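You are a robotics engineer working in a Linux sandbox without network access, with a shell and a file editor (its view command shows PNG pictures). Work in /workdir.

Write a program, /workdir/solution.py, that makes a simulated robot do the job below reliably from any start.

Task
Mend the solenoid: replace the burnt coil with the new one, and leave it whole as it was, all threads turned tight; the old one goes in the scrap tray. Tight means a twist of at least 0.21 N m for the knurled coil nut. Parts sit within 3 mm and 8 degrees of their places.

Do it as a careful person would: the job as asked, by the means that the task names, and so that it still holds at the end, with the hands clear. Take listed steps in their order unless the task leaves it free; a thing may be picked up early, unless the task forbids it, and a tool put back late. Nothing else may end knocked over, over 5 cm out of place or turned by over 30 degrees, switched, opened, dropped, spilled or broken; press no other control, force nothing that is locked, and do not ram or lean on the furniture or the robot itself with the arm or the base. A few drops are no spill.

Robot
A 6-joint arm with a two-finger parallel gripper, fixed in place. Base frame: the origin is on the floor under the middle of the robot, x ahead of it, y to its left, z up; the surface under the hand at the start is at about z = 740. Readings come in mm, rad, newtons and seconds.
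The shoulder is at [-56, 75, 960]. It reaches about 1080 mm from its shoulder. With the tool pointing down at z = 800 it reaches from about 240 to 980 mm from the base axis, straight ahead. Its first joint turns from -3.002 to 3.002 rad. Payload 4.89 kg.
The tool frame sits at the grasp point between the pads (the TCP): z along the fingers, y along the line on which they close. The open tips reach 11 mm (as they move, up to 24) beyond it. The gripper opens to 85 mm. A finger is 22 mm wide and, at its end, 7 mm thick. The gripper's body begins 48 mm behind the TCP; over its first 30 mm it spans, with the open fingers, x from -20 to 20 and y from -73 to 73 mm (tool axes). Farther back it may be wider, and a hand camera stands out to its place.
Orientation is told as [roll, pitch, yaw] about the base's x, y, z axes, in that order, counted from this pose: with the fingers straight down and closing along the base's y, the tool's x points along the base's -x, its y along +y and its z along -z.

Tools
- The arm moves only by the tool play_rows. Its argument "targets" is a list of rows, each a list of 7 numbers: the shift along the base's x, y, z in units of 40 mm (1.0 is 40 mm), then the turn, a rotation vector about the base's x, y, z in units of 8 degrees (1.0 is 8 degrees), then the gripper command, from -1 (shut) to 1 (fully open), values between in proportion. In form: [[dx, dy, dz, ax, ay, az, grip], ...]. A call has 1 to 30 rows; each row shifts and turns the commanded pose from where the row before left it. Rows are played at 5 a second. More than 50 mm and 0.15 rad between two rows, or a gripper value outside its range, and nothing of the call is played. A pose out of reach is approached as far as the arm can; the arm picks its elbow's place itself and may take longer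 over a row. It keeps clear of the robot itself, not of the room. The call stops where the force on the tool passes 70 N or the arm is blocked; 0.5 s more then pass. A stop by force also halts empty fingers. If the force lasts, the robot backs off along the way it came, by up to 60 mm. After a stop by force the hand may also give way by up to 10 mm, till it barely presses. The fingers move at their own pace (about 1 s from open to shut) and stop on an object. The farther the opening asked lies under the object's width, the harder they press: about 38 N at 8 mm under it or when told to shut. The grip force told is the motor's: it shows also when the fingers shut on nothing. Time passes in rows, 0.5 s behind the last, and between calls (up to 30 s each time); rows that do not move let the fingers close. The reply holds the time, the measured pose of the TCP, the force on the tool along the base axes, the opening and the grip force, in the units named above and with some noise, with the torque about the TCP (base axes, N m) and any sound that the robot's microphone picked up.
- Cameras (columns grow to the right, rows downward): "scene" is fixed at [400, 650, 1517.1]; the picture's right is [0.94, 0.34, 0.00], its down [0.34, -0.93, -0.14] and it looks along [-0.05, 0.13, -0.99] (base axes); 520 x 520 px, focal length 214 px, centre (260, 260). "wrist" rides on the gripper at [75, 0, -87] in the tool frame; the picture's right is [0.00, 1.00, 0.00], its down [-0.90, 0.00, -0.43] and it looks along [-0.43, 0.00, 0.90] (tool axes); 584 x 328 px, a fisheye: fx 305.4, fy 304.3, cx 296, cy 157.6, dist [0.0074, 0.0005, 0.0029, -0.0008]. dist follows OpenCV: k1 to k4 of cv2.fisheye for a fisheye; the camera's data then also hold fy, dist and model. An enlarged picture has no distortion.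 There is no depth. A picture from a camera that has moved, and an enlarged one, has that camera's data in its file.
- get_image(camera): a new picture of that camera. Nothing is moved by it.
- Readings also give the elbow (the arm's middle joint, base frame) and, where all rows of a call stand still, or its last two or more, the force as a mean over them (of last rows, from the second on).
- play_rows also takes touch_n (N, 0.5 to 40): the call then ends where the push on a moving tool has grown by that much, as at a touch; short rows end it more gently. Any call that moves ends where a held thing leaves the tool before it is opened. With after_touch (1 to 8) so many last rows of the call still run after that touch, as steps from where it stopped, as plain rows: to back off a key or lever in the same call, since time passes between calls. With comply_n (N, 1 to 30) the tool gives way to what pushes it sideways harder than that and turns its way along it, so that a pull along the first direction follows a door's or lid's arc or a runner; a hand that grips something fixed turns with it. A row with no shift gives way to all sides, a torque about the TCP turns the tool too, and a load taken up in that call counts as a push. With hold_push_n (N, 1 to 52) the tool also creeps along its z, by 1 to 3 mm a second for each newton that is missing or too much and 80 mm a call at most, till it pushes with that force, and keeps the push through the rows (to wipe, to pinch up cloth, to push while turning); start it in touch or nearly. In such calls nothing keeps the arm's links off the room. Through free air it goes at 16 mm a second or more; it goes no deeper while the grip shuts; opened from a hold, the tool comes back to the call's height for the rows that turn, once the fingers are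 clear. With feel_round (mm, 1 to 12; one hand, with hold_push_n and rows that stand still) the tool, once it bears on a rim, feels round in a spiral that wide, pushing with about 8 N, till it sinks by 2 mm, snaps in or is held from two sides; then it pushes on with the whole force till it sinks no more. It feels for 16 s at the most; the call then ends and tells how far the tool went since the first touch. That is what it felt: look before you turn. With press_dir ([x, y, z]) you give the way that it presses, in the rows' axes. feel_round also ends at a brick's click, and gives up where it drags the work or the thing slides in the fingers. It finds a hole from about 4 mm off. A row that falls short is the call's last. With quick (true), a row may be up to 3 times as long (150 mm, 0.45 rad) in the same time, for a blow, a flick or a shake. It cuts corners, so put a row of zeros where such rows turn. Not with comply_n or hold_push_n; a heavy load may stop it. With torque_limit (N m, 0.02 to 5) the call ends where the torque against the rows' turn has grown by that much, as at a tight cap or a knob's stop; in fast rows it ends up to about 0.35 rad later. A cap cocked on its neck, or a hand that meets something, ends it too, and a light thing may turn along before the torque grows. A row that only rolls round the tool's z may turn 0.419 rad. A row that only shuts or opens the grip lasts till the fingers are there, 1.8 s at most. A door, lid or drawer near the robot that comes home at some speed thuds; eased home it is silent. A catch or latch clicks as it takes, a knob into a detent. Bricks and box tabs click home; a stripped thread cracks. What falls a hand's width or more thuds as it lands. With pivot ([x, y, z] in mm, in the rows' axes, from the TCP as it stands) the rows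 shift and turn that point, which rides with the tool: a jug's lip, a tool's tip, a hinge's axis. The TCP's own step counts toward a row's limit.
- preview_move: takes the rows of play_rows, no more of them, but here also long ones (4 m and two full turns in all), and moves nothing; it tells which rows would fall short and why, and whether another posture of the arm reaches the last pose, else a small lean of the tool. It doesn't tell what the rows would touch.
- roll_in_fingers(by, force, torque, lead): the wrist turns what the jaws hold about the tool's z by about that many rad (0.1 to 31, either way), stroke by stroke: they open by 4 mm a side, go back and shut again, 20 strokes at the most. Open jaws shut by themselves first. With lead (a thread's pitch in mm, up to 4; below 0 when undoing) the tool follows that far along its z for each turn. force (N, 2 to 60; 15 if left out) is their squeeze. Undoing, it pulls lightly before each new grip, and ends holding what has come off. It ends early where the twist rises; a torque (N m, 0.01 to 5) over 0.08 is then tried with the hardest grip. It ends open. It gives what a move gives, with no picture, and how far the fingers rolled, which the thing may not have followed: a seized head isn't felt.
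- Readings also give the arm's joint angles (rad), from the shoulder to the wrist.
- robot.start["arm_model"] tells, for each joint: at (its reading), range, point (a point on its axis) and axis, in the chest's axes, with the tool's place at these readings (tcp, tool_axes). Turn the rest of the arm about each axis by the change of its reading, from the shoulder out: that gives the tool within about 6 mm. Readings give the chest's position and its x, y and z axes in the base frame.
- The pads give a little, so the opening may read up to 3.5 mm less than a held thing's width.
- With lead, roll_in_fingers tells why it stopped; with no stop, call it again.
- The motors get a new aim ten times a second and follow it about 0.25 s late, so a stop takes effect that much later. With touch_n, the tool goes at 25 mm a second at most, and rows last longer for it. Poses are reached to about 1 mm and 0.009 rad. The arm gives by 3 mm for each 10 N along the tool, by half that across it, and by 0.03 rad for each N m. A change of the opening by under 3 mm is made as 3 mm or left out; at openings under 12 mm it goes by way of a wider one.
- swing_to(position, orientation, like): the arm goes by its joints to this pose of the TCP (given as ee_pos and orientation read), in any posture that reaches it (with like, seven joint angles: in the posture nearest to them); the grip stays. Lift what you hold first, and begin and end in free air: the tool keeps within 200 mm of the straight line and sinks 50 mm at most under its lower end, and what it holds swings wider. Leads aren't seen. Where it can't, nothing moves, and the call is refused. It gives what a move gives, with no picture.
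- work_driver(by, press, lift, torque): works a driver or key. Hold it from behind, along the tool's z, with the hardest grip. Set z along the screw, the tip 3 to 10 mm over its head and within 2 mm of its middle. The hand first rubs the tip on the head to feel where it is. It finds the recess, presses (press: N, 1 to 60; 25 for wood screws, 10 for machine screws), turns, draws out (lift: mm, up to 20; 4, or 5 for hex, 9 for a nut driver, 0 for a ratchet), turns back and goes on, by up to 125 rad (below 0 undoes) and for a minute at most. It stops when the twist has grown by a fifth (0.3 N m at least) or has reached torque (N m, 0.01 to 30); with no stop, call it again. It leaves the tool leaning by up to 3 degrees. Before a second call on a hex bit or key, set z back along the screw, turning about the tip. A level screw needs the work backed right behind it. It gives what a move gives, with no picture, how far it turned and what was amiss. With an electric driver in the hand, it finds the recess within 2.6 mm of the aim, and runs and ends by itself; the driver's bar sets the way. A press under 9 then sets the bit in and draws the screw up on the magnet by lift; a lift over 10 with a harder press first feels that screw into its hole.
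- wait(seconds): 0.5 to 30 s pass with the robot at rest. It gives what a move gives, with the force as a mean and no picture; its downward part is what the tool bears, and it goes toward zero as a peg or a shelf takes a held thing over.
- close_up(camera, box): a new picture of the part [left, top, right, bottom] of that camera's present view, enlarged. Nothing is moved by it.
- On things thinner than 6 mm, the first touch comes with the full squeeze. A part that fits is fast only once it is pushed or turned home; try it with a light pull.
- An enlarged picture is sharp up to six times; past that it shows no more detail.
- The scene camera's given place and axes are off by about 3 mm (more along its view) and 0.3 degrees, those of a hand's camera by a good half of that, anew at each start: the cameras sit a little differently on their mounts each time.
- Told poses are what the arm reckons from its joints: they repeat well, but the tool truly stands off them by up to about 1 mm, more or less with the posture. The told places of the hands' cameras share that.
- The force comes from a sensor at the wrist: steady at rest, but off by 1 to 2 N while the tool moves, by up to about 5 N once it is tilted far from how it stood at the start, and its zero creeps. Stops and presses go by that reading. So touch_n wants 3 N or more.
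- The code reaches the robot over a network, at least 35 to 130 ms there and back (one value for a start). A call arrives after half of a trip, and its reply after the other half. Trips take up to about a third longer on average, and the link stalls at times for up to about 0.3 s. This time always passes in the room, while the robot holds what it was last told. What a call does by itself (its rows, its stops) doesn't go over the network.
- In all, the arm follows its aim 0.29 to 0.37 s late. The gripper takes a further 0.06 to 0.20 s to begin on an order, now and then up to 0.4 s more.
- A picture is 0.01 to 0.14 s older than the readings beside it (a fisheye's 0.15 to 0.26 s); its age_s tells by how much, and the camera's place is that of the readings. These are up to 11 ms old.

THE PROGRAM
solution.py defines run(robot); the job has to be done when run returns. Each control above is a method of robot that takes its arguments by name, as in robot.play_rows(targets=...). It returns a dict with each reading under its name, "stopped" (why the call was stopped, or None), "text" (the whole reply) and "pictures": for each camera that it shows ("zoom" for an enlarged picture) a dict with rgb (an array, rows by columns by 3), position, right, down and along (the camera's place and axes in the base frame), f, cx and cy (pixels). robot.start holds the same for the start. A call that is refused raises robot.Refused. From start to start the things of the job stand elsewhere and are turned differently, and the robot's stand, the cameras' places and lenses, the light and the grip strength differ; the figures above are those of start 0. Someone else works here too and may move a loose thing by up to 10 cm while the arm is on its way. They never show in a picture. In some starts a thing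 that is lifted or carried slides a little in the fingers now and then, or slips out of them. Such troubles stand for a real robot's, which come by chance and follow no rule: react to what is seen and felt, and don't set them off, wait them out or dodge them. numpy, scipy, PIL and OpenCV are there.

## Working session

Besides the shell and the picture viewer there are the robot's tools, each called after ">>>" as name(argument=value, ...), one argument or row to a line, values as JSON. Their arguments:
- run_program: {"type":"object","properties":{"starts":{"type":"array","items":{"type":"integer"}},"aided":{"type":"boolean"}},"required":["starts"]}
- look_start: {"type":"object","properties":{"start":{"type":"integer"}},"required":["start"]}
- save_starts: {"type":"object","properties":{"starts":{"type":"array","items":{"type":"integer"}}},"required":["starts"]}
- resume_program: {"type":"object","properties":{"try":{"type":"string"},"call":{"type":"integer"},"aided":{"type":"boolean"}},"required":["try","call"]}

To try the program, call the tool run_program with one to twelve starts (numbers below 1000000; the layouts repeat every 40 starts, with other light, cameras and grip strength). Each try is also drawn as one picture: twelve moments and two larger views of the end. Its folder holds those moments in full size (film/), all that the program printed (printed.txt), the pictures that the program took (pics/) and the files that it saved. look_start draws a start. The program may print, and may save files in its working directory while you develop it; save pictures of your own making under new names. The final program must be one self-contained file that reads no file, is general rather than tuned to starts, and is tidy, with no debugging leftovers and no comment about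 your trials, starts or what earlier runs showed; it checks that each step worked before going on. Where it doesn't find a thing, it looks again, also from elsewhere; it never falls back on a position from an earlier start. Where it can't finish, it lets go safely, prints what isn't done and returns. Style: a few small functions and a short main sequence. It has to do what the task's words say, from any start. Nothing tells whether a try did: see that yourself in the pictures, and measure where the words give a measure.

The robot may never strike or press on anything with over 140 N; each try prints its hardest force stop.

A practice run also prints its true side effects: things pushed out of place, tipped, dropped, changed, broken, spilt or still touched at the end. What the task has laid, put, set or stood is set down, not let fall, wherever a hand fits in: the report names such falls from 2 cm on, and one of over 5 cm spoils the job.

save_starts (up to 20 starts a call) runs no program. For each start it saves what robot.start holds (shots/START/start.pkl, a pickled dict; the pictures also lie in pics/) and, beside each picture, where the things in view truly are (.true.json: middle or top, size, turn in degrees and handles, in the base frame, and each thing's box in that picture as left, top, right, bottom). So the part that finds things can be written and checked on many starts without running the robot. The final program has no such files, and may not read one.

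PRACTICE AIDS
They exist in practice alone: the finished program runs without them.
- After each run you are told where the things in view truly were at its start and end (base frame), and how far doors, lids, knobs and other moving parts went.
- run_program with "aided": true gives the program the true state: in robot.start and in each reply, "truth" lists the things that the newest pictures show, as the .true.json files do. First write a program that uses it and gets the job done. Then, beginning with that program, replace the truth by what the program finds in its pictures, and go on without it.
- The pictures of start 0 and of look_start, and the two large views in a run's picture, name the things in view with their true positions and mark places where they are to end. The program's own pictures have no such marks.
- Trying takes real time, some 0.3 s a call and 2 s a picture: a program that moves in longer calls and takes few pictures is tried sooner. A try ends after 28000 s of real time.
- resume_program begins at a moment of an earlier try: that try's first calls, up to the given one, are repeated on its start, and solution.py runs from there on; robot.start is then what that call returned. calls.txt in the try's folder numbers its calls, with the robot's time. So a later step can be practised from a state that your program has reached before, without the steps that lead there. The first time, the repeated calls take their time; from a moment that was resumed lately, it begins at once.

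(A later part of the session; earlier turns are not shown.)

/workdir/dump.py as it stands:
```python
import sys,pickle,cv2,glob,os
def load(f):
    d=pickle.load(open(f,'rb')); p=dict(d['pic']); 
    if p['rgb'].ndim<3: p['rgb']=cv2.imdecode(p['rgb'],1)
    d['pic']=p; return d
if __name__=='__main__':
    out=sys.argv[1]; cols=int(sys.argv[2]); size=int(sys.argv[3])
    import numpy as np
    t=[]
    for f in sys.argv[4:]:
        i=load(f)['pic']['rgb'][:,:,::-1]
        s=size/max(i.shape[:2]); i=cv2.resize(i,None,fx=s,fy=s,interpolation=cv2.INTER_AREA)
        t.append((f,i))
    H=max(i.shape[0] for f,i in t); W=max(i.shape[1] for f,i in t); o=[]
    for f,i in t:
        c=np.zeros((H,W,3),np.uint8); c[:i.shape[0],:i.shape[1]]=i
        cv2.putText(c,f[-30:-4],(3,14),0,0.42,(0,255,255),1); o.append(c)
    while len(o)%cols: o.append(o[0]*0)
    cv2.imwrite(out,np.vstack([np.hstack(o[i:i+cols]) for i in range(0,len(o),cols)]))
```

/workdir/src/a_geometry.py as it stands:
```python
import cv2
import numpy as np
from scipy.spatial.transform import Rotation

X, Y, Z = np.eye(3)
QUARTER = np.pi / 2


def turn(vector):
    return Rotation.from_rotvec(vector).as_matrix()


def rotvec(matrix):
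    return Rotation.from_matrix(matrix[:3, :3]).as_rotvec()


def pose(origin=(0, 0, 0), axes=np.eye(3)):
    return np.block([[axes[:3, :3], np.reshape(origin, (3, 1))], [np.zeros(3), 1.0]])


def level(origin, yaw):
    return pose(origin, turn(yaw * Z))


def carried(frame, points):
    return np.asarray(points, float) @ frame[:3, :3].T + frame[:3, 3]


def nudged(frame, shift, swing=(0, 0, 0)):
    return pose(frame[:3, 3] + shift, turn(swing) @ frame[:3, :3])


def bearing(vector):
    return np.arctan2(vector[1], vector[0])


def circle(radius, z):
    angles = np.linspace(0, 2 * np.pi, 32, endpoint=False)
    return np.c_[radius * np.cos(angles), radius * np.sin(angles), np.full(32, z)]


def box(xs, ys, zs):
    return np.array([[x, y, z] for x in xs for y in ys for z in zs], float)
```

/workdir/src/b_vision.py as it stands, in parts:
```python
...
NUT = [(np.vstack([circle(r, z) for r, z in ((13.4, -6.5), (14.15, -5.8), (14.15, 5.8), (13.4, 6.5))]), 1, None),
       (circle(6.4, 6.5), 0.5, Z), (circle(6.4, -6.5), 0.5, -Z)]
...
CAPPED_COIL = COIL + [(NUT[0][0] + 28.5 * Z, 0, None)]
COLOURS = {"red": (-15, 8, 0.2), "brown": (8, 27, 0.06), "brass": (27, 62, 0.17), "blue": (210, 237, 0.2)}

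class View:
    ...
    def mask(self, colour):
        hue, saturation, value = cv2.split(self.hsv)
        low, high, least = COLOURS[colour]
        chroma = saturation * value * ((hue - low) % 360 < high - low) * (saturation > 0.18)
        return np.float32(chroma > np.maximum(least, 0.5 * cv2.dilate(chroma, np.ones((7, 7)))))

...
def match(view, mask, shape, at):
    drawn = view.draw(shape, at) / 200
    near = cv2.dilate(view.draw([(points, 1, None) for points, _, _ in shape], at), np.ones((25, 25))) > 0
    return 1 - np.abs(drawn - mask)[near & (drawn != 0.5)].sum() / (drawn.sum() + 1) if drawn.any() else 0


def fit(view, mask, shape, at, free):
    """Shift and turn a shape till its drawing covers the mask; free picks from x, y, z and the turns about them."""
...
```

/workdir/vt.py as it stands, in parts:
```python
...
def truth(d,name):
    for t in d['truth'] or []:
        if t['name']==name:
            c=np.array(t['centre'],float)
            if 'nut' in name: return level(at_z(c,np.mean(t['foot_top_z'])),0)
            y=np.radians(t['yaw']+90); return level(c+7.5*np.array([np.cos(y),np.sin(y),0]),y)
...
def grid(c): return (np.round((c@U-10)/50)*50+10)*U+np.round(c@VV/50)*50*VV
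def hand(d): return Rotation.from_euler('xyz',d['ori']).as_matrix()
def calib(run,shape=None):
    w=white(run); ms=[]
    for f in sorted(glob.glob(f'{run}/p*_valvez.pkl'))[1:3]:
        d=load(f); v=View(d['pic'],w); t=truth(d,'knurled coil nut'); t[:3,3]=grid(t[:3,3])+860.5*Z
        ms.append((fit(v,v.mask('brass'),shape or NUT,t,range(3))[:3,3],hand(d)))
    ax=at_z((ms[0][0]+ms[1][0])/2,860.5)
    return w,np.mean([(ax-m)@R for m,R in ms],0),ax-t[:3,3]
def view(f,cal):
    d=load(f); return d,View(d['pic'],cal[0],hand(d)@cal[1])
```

```bash
cd /workdir; cat > t4.py <<'E'
from vt import *
import collections
HALF = [(NUT[0][0], 0.5, None),(np.vstack([circle(14.15, 5.8), circle(13.4, 6.5)]), 1, Z), (circle(6.4, 6.5), 0.5, Z)]
for name,shape,c in (('full',NUT,.17),('full',NUT,.12),('full',NUT,.08),('half',HALF,.17),('half',HALF,.12)):
  st=collections.defaultdict(list); COLOURS['brass']=(27,62,c)
  for run in runs:
    cal=calib(run,shape); st['cam'].append(cal[1])
    for tag in ('nutz','heldnutz','loosez','donez'):
        for f in sorted(glob.glob(f'{run}/p*_{tag}.pkl'))[:1 if tag=='valvez' else 9]:
            d,v=view(f,cal); m=v.mask('brass'); t=truth(d,'knurled coil nut')
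            if t is None: continue
            if tag in('valvez','loosez','donez'): t[:2,3]=grid(t[:3,3])[:2]
            t[:3,3]+=cal[2]
            at=fit(v,m,shape,nudged(t,[2,-2,2]),range(3)); a2=fit(v,m,shape,nudged(t,[2,-2,0]),range(2));a3=fit(v,m,shape,nudged(t,[0,0,3]),[2]); R=hand(d)
            st[tag].append(np.r_[(at[:3,3]-t[:3,3])@R,((a2[:3,3]-t[:3,3])@R)[:2],a3[2,3]-t[2,3],match(v,m,shape,at)])
  print(name,c)
  for k,x in st.items(): print(' ',k,len(x),np.mean(x,0),'sd',np.std(x,0))
E
python3 t4.py
```

```text
full 0.17
  cam 9 [ 0.28 -0.07 -0.71] sd [1.36 0.76 1.88]
  nutz 12 [ 0.6  -0.01 -0.8   0.22 -0.01  0.34  0.98] sd [0.39 0.22 0.22 0.44 0.22 0.87 0.  ]
  heldnutz 14 [ 1.34  0.12 -1.7   0.16  0.12  0.07  0.95] sd [0.41 0.36 0.36 0.44 0.37 0.6  0.01]
  donez 3 [  9.16  -0.   -13.54   1.41   0.1    0.57   0.84] sd [1.61 0.19 2.14 0.55 0.1  0.43 0.01]
  loosez 3 [ 5.02 -0.18 -6.53  1.12 -0.08  0.97  0.89] sd [0.74 0.11 0.84 0.27 0.11 0.16 0.01]
full 0.12
  cam 9 [ 0.31 -0.07 -0.75] sd [1.34 0.76 1.87]
  nutz 12 [ 0.56 -0.01 -0.77  0.2  -0.01  0.31  0.98] sd [0.39 0.23 0.23 0.44 0.23 0.88 0.  ]
  heldnutz 14 [ 0.94  0.15 -1.22  0.1   0.15  0.03  0.95] sd [0.41 0.35 0.36 0.45 0.36 0.61 0.01]
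  donez 3 [  8.18  -0.05 -12.17   1.3    0.05   0.46   0.86] sd [2.4  0.2  3.02 0.84 0.14 0.59 0.02]
  loosez 3 [ 3.07 -0.13 -4.18  0.62 -0.09  0.55  0.92] sd [0.25 0.13 0.25 0.08 0.14 0.08 0.01]
full 0.08
  cam 9 [ 0.31 -0.07 -0.75] sd [1.34 0.76 1.86]
  nutz 12 [ 0.56 -0.01 -0.76  0.2  -0.01  0.3   0.98] sd [0.38 0.23 0.22 0.44 0.23 0.88 0.  ]
  heldnutz 14 [ 0.14  0.21 -0.12  0.06  0.2   0.07  0.94] sd [0.53 0.4  0.72 0.45 0.39 0.62 0.01]
  donez 3 [  7.31  -0.04 -10.84   1.17   0.04   0.39   0.86] sd [2.65 0.18 3.41 0.83 0.15 0.64 0.02]
  loosez 3 [ 2.28 -0.06 -3.12  0.48 -0.04  0.45  0.93] sd [0.13 0.1  0.34 0.04 0.12 0.08 0.01]
half 0.17
  cam 9 [ 2.09 -0.07 -3.22] sd [1.13 0.74 1.75]
  nutz 12 [ 1.91  0.14 -2.89  0.19  0.13  0.2   0.98] sd [0.43 0.25 0.47 0.44 0.26 0.72 0.  ]
  heldnutz 14 [ 2.76  0.32 -3.93 -0.56  0.31 -0.78  0.96] sd [0.6  0.44 0.51 0.55 0.44 0.58 0.  ]
  donez 3 [ 3.34 -0.07 -5.5  -0.1  -0.11 -0.42  0.99] sd [0.24 0.08 0.56 0.25 0.09 0.34 0.  ]
  loosez 3 [ 3.46 -0.31 -4.77  0.14 -0.36  0.    0.99] sd [0.23 0.07 0.33 0.04 0.06 0.06 0.  ]
half 0.12
  cam 9 [ 2.09 -0.07 -3.23] sd [1.12 0.74 1.74]
  nutz 12 [ 1.9   0.15 -2.88  0.18  0.14  0.19  0.98] sd [0.44 0.25 0.49 0.44 0.26 0.72 0.  ]
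  heldnutz 14 [ 2.57  0.34 -3.72 -0.61  0.33 -0.81  0.95] sd [0.59 0.43 0.51 0.54 0.44 0.58 0.  ]
  donez 3 [ 3.33 -0.09 -5.48 -0.1  -0.13 -0.42  0.99] sd [0.23 0.1  0.54 0.24 0.11 0.33 0.  ]
  loosez 3 [ 3.19 -0.31 -4.42  0.14 -0.37 -0.02  0.99] sd [0.25 0.07 0.35 0.03 0.07 0.06 0.  ]
```

```bash
cd /workdir; sed -i 's/"brass": (27, 62, 0.17)/"brass": (27, 62, 0.1)/' src/b_vision.py; for r in 009_start4 009_start9; do echo $r; grep -n "torque_limit" runs/$r/printed.txt | cut -c1-250 | tail -12; tail -32 runs/$r/printed.txt | cut -c1-200 | head -24; done; head -c 2500 runs/011_start11/printed.txt
```

```text
009_start4
138: #139 262.7 n=30 d=[0.0, 0.0, 0.0] r=[0.0, 0.0, -4.41] {'hold_push_n': 4, 'torque_limit': 0.1} -> [643.3, 502.1, 889.1] [0.002, 0.002, -1.426] F[0.5, -0.2, 3.6] T[0.02, 0.04, 0.05] w28.1 g35.6 
144: #145 284.6 n=30 d=[0.0, 0.0, 0.0] r=[0.0, 0.0, -4.41] {'hold_push_n': 4, 'torque_limit': 0.1} -> [643.3, 502.0, 887.1] [-0.002, -0.007, -1.424] F[-0.6, -0.7, 4.3] T[-0.02, 0.05, 0.06] w27.6 g36.1 
150: #151 306.8 n=30 d=[0.0, 0.0, 0.0] r=[0.0, 0.0, -4.41] {'hold_push_n': 4, 'torque_limit': 0.1} -> [643.2, 501.7, 884.5] [0.001, 0.001, -1.424] F[1.5, -2.3, 4.0] T[-0.04, 0.04, 0.04] w27.6 g35.3 
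156: #157 329.6 n=30 d=[0.0, 0.0, 0.0] r=[0.0, 0.0, -4.41] {'hold_push_n': 4, 'torque_limit': 0.1} -> [643.2, 501.5, 881.4] [0.002, -0.005, -1.429] F[-0.2, -3.8, 3.1] T[0.03, 0.04, 0.05] w28.1 g35.8 
162: #163 349.4 n=30 d=[0.0, 0.0, 0.0] r=[0.0, 0.0, -4.41] {'hold_push_n': 4, 'torque_limit': 0.1} -> [643.3, 502.1, 879.1] [-0.001, 0.002, -1.415] F[0.3, -0.1, 3.2] T[0.01, 0.04, 0.05] w28.1 g35.7 
168: #169 364.7 n=30 d=[0.0, 0.0, 0.0] r=[0.0, 0.0, -4.41] {'hold_push_n': 4, 'torque_limit': 0.1} -> [643.4, 502.6, 877.9] [0.0, 0.0, 1.609] F[0.2, 0.3, 1.8] T[-0.04, -0.03, 0.0] w28.1 g36.1 {'stopped in row 12': 'the torque grew by the amount asked
TRUTH knurled coil nut [643.0, 502.0, 864.0] 168.0 0 [858.0, 871.0]
 #171 366.2 n=3 d=[0.0, 0.0, 0.0] r=[0.0, 0.0, 0.0]  -> [643.4, 502.6, 877.9] [0.0, 0.0, 1.62] F[0.25, 0.13, 0.83] T[-0.02, 0.0, -0.01] w28.1 g35.7 
 #172 367.6 n=3 d=[0.0, 0.0, 0.0] r=[0.0, 0.0, -0.02]  -> [643.4, 502.6, 877.8] [0.0, 0.0, 1.595] F[0.22, 0.16, 0.46] T[-0.05, 0.0, 0.05] w28.1 g36.1 
 #173 369.0 n=3 d=[0.0, 0.0, 0.0] r=[0.0, 0.0, -0.02]  -> [643.5, 502.6, 877.8] [0.0, 0.0, 1.58] F[0.17, 0.05, 0.55] T[-0.03, -0.02, 0.05] w28.1 g35.5 
 #174 370.4 n=3 d=[0.0, 0.0, 0.0] r=[0.0, 0.0, -0.02]  -> [643.5, 502.6, 877.8] [0.0, 0.0, 1.559] F[0.31, 0.14, 0.81] T[-0.02, 0.03, 0.05] w28.1 g35.5 
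 #175 371.8 n=3 d=[0.0, 0.0, 0.0] r=[0.0, 0.0, -0.02]  -> [643.5, 502.6, 877.8] [0.0, 0.0, 1.538] F[0.09, 0.06, 0.71] T[-0.05, 0.02, 0.06] w28.1 g35.5 
 #176 373.2 n=3 d=[0.0, 0.0, 0.0] r=[0.0, 0.0, -0.02]  -> [643.5, 502.6, 877.8] [0.0, 0.0, 1.52] F[0.21, -0.01, 0.98] T[-0.03, 0.05, 0.08] w28.1 g35.8 
 #177 374.6 n=3 d=[0.0, 0.0, 0.0] r=[0.0, 0.0, -0.02]  -> [643.5, 502.6, 877.8] [0.0, 0.0, 1.495] F[0.22, 0.31, 0.89] T[-0.02, -0.01, 0.06] w28.1 g35.9 
 #178 376.0 n=3 d=[0.0, 0.0, 0.0] r=[0.0, 0.0, -0.02]  -> [643.5, 502.6, 877.8] [0.0, 0.0, 1.478] F[0.04, 0.12, 1.17] T[-0.05, 0.06, 0.06] w28.1 g35.8 
 #179 377.4 n=3 d=[0.0, 0.0, 0.0] r=[0.0, 0.0, -0.02]  -> [643.5, 502.6, 877.8] [0.0, 0.0, 1.455] F[-0.01, 0.14, 0.7] T[-0.05, -0.02, 0.05] w28.1 g35.4 
 #180 378.8 n=3 d=[0.0, 0.0, 0.0] r=[0.0, 0.0, -0.02]  -> [643.5, 502.6, 877.8] [0.0, 0.0, 1.438] F[0.09, 0.42, 0.39] T[-0.09, 0.0, 0.05] w28.1 g35.6 
 #181 380.2 n=3 d=[0.0, 0.0, 0.0] r=[0.0, 0.0, -0.02]  -> [643.5, 502.6, 877.8] [0.0, 0.0, 1.417] F[0.04, 0.28, 0.38] T[-0.03, -0.05, 0.05] w28.1 g35.9 
 #182 381.6 n=3 d=[0.0, 0.0, 0.0] r=[0.0, 0.0, -0.02]  -> [643.5, 502.6, 877.8] [0.0, 0.0, 1.401] F[0.14, 0.49, 0.13] T[-0.07, 0.0, 0.06] w28.1 g36.1 
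 #183 382.9 n=3 d=[0.0, 0.0, 0.0] r=[0.0, 0.0, -0.02]  -> [643.5, 502.6, 877.8] [0.0, 0.0, 1.374] F[0.32, 0.26, 1.23] T[-0.08, 0.06, 0.06] w28.1 g35.6 
 #184 384.4 n=3 d=[0.0, 0.0, 0.0] r=[0.0, 0.0, -0.02]  -> [643.5, 502.6, 877.8] [0.0, 0.0, 1.358] F[0.07, 0.1, 1.34] T[-0.03, -0.07, 0.05] w28.1 g36.6 
 #185 385.7 n=3 d=[0.0, 0.0, 0.0] r=[0.0, 0.0, -0.02]  -> [643.5, 502.6, 877.8] [0.0, 0.0, 1.341] F[0.11, 0.24, 1.41] T[-0.06, 0.0, 0.06] w28.1 g35.3 
 #186 387.1 n=3 d=[0.0, 0.0, 0.0] r=[0.0, 0.0, -0.02]  -> [643.6, 502.6, 877.8] [0.0, 0.0, 1.319] F[0.37, 0.17, 1.38] T[-0.06, 0.05, 0.05] w28.1 g36.2 
 #187 388.5 n=3 d=[0.0, 0.0, 0.0] r=[0.0, 0.0, -0.02]  -> [643.6, 502.6, 877.8] [0.0, 0.0, 1.297] F[0.47, 0.48, 0.21] T[-0.06, 0.05, 0.08] w28.1 g35.9 
 #188 389.9 n=3 d=[0.0, 0.0, 0.0] r=[0.0, 0.0, -0.02]  -> [643.6, 502.6, 877.8] [0.0, 0.0, 1.281] F[0.34, 0.24, 0.28] T[-0.07, -0.02, 0.07] w28.1 g36.2 
 #189 391.3 n=3 d=[0.0, 0.0, 0.0] r=[0.0, 0.0, -0.02]  -> [643.6, 502.6, 877.8] [0.0, 0.0, 1.255] F[0.35, 0.27, 0.22] T[-0.04, -0.04, 0.09] w28.1 g35.8 
 #190 392.7 n=3 d=[0.0, 0.0, 0.0] r=[0.0, 0.0, -0.02]  -> [643.6, 502.6, 877.8] [0.0, 0.0, 1.239] F[0.23, 0.28, 0.02] T[-0.08, -0.01, 0.11] w28.1 g35.2 
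 #191 394.1 n=3 d=[0.0, 0.0, 0.0] r=[0.0, 0.0, -0.02]  -> [643.6, 502.6, 877.8] [0.0, 0.0, 1.22] F[0.29, 0.33, 0.07] T[-0.1, 0.05, 0.1] w28.1 g36.0 
 #192 395.5 n=3 d=[0.0, 0.0, 0.0] r=[0.0, 0.0, -0.02]  -> [643.6, 502.6, 877.8] [0.0, 0.0, 1.199] F[0.27, 0.22, 0.17] T[-0.08, 0.02, 0.1] w28.1 g35.7 
 #193 396.9 n=3 d=[0.0, 0.0, 0.0] r=[0.0, 0.0, -0.02]  -> [643.6, 502.6, 877.8] [0.0, 0.0, 1.182] F[0.17, 0.12, 0.34] T[0.0, 0.01, 0.09] w28.1 g36.0 
009_start9
138: #139 246.5 n=30 d=[0.0, 0.0, 0.0] r=[0.0, 0.0, -4.41] {'hold_push_n': 4, 'torque_limit': 0.1} -> [573.2, 642.9, 889.3] [0.005, 0.0, -1.426] F[0.1, -2.8, 2.6] T[-0.05, -0.24, 0.06] w28.1 g41.7 
144: #145 268.7 n=30 d=[0.0, 0.0, 0.0] r=[0.0, 0.0, -4.41] {'hold_push_n': 4, 'torque_limit': 0.1} -> [573.5, 642.8, 887.1] [0.002, -0.003, -1.419] F[-0.4, -5.0, 3.8] T[0.02, -0.03, 0.04] w28.1 g42.0 
150: #151 291.3 n=30 d=[0.0, 0.0, 0.0] r=[0.0, 0.0, -4.41] {'hold_push_n': 4, 'torque_limit': 0.1} -> [573.3, 642.7, 883.5] [0.0, 0.0, -1.424] F[0.3, -4.8, 3.3] T[-0.01, 0.02, 0.07] w27.8 g41.9 
156: #157 313.5 n=30 d=[0.0, 0.0, 0.0] r=[0.0, 0.0, -4.41] {'hold_push_n': 4, 'torque_limit': 0.1} -> [573.3, 643.2, 879.9] [-0.002, 0.0, -1.426] F[2.5, -1.5, 3.7] T[-0.03, 0.09, 0.06] w27.8 g41.9 
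162: #163 332.0 n=30 d=[0.0, 0.0, 0.0] r=[0.0, 0.0, -4.41] {'hold_push_n': 4, 'torque_limit': 0.1} -> [573.9, 643.5, 877.5] [0.0, 0.0, -0.021] F[0.2, -0.8, -0.6] T[0.06, -0.08, 0.01] w27.8 g41.8 {'stopped in row 23': 'the torque grew by the amount as
TRUTH knurled coil nut [573.0, 643.0, 865.0] -34.0 0 [859.0, 872.0]
 #165 333.3 n=3 d=[0.0, 0.0, 0.0] r=[0.0, 0.0, 0.0]  -> [573.9, 643.5, 877.5] [0.0, 0.0, -0.016] F[-0.17, -0.43, -0.03] T[0.05, -0.05, 0.02] w27.8 g41.5 
 #166 334.6 n=3 d=[0.0, 0.0, 0.0] r=[0.0, 0.0, -0.02]  -> [573.9, 643.5, 877.5] [0.0, 0.0, -0.038] F[-0.38, -0.28, 0.07] T[0.02, -0.06, 0.03] w27.8 g42.1 
 #167 335.9 n=3 d=[0.0, 0.0, 0.0] r=[0.0, 0.0, -0.02]  -> [573.9, 643.5, 877.5] [0.0, 0.0, -0.056] F[-0.56, -0.04, 0.04] T[-0.02, -0.06, 0.03] w27.8 g41.7 
 #168 337.2 n=3 d=[0.0, 0.0, 0.0] r=[0.0, 0.0, -0.02]  -> [573.9, 643.4, 877.5] [0.0, 0.0, -0.079] F[-0.79, -0.14, 0.1] T[-0.01, -0.13, 0.06] w27.8 g41.7 
 #169 338.6 n=3 d=[0.0, 0.0, 0.0] r=[0.0, 0.0, -0.02]  -> [573.9, 643.4, 877.5] [0.0, 0.0, -0.096] F[-0.45, 0.23, -0.11] T[-0.05, -0.04, 0.06] w27.8 g42.2 
 #170 339.9 n=3 d=[0.0, 0.0, 0.0] r=[0.0, 0.0, -0.02]  -> [573.9, 643.4, 877.5] [0.0, 0.0, -0.12] F[-0.58, -0.18, 0.33] T[0.0, -0.12, 0.05] w27.8 g41.9 
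 #171 341.2 n=3 d=[0.0, 0.0, 0.0] r=[0.0, 0.0, -0.02]  -> [573.9, 643.4, 877.5] [0.0, 0.0, -0.136] F[-0.55, -0.38, 0.01] T[0.06, -0.07, 0.04] w27.8 g41.9 
 #172 342.5 n=3 d=[0.0, 0.0, 0.0] r=[0.0, 0.0, -0.02]  -> [573.9, 643.4, 877.5] [0.0, 0.0, -0.159] F[-0.27, -0.01, 0.13] T[0.0, -0.02, 0.04] w27.8 g41.8 
 #173 343.8 n=3 d=[0.0, 0.0, 0.0] r=[0.0, 0.0, -0.02]  -> [573.9, 643.4, 877.5] [0.0, 0.0, -0.176] F[0.0, -0.12, 0.04] T[0.0, 0.0, 0.05] w27.8 g41.9 
 #174 345.1 n=3 d=[0.0, 0.0, 0.0] r=[0.0, 0.0, -0.02]  -> [573.9, 643.4, 877.5] [0.0, 0.0, -0.199] F[-0.19, -0.35, 0.01] T[0.05, -0.06, 0.06] w27.8 g41.9 
 #175 346.4 n=3 d=[0.0, 0.0, 0.0] r=[0.0, 0.0, -0.02]  -> [573.9, 643.4, 877.5] [0.0, 0.0, -0.214] F[-0.54, 0.09, 0.58] T[-0.04, -0.04, 0.01] w27.8 g42.2 
 #176 347.7 n=3 d=[0.0, 0.0, 0.0] r=[0.0, 0.0, -0.02]  -> [573.9, 643.4, 877.5] [0.0, 0.0, -0.239] F[-0.5, 0.18, 0.46] T[-0.02, -0.04, 0.04] w27.8 g42.1 
 #177 349.0 n=3 d=[0.0, 0.0, 0.0] r=[0.0, 0.0, -0.02]  -> [573.9, 643.4, 877.5] [0.0, 0.0, -0.257] F[-0.63, 0.22, 0.21] T[-0.02, -0.1, 0.04] w27.8 g41.9 
 #178 350.3 n=3 d=[0.0, 0.0, 0.0] r=[0.0, 0.0, -0.02]  -> [573.9, 643.3, 877.5] [0.0, 0.0, -0.279] F[-0.58, 0.27, 0.38] T[-0.02, -0.06, 0.04] w27.8 g42.4 
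 #179 351.6 n=3 d=[0.0, 0.0, 0.0] r=[0.0, 0.0, -0.02]  -> [573.9, 643.3, 877.5] [0.0, 0.0, -0.297] F[-0.3, 0.34, 0.21] T[-0.03, -0.02, 0.04] w27.8 g41.6 
 #180 352.9 n=3 d=[0.0, 0.0, 0.0] r=[0.0, 0.0, -0.02]  -> [573.9, 643.3, 877.5] [0.0, 0.0, -0.319] F[-0.56, -0.2, 0.46] T[0.06, -0.09, 0.04] w27.8 g41.5 
 #181 354.2 n=3 d=[0.0, 0.0, 0.0] r=[0.0, 0.0, -0.02]  -> [573.9, 643.3, 877.5] [0.002, -0.002, -0.335] F[-0.1, 0.02, 0.18] T[-0.03, 0.01, 0.04] w27.8 g41.5 
 #182 355.5 n=3 d=[0.0, 0.0, 0.0] r=[0.0, 0.0, -0.02]  -> [573.9, 643.3, 877.5] [0.0, 0.0, -0.36] F[-0.27, -0.17, 0.04] T[0.04, -0.02, 0.05] w27.8 g41.7 
 #183 356.8 n=3 d=[0.0, 0.0, 0.0] r=[0.0, 0.0, -0.02]  -> [573.9, 643.3, 877.5] [0.0, 0.0, -0.377] F[-0.31, -0.19, 0.08] T[0.04, -0.03, 0.06] w27.8 g41.6 
 #184 358.1 n=3 d=[0.0, 0.0, 0.0] r=[0.0, 0.0, -0.02]  -> [573.9, 643.3, 877.5] [0.002, 0.0, -0.396] F[-0.42, 0.24, 0.53] T[-0.04, -0.06, 0.06] w27.8 g41.8 
 #185 359.4 n=3 d=[0.0, 0.0, 0.0] r=[0.0, 0.0, -0.02]  -> [573.9, 643.3, 877.5] [0.0, 0.0, -0.416] F[-0.5, 0.03, 0.26] T[-0.01, -0.04, 0.06] w27.8 g41.6 
 #186 360.7 n=3 d=[0.0, 0.0, 0.0] r=[0.0, 0.0, -0.02]  -> [573.9, 643.3, 877.5] [0.0, 0.0, -0.44] F[-0.45, 0.14, 0.35] T[0.0, -0.08, 0.03] w27.8 g41.2 
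 #187 362.0 n=3 d=[0.0, 0.0, 0.0] r=[0.0, 0.0, -0.02]  -> [573.9, 643.3, 877.5] [0.0, 0.0, -0.457] F[-0.39, 0.1, 0.34] T[0.0, -0.05, 0.03] w27.8 g41.9 
grip hand 40.8 nut 88.0 [-0.02, 0.13, 0.11] None
undo hand 69.5 nut 117.0 [-0.02, -0.02, -0.01, -0.02, 0.0] None
on hand 52.5 nut 100.0 [0.02, 0.04, 0.03] None
fine hand 51.2 nut 98.0 [0.03, 0.03] None
fine hand 49.7 nut 97.0 [0.03, 0.03] None
fine hand 48.5 nut 96.0 [0.03, 0.02] None
fine hand 47.1 nut 94.0 [0.03, 0.03] None
fine hand 45.6 nut 93.0 [0.04, 0.03] None
fine hand 44.2 nut 91.0 [0.03, 0.08] None
fine hand 43.0 nut 90.0 [0.13, 0.14] None
fine hand 41.9 nut 89.0 [0.22, 0.18] None
fine hand 40.5 nut 89.0 [0.22, 0.28] None
fine hand 39.1 nut 88.0 [0.28, 0.31] None
fine hand 37.8 nut 88.0 [0.32, 0.33] None
fine hand 36.6 nut 88.0 [0.35, 0.32] None
fine hand 35.1 nut 88.0 [0.34, 0.36] None
fine hand 33.8 nut 88.0 [0.37, 0.36] None
fine hand 32.2 nut 87.0 [0.38, 0.37] None
fine hand 31.2 nut 87.0 [0.37, 0.4] None
still hand 30.6 nut 87.0 [0.23, 0.27, 0.05, 0.01, 0.25, 0.18, 0.18, -0.04] None
slip hand 16.4 nut 87.0 [0.33, 0.27, 0.24, 0.28, 0.32] None
slip hand 2.5 nut 87.0 [0.3, 0.3, 0.31, 0.37, 0.39] None
slip hand -12.0 nut 86.0 [0.39, 0.32, 0.24, 0.23, 0.27] None
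undo hand -11.7 nut 86.0 [-0.05, -0.3] None
undo hand -10.6 nut 87.0 [-0.34, -0.37] None
undo hand -9.3 nut 87.0 [-0.38, -0.35] None
undo hand -7.4 nut 88.0 [-0.3, -0.24] None
undo hand -6.2 nut 89.0 [-0.21, -0.08] None
undo hand -4.3 nut 91.0 [-0.12, -0.05] None
undo hand -3.0 nut 93.0 [0.0, -0.02] None
undo hand -1.5 nut 94.0 [-0.01, -0.03] None
undo hand 26.9 nut 123.0 [-0.04, -0.02, -0.02, -0.03, 0.0] None
time_s: 529.4
ee_pos: [643.4, 501.6, 880.4]
orientation: [0.0, 0.002, 0.662]
force: [-0.2, -1.0, 0.1]
mean force: [-0.12, -0.71, 0.14]
ft_torque: [0.14, -0.03, -0.01]
gripper_width: 41.4
grasp_force: 0.0
joint angles: [0.536, 0.763, 0.0, 1.185, 1.948, 1.571, -0.127]
elbow: [309.0, 156.1, 1267.1]
chest position: [0.2, -0.1, 960.0]
chest axes: [[1.0, 0.0, 0.0], [0.0, 1.0, 0.0], [0.0, 0.0, 1.0]]
fingers rolled: 0.733
strokes: 2
stopped: the twist at the wrist rose to the torque asked for
after hand 37.9 nut 87.0 [-0.02] None
undo hand 38.6 nut 88.0 [-0.29, -0.32] None
undo hand 40.3 nut 89.0 [-0.28, -0.12] None
undo hand 41.7 nut 90.0 [-0.08, -0.14] None
undo hand 43.4 nut 92.0 [0.01, -0.04] None
undo hand 44.9 nut 93.0 [0.02, 0.01] None
undo hand 46.3 nut 95.0 [-0.02, -0.04] None
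undo hand 47.6 nut 96.0 [-0.04, -0.03] None
undo hand 49.0 nut 97.0 [-0.03, -0.02] None
```

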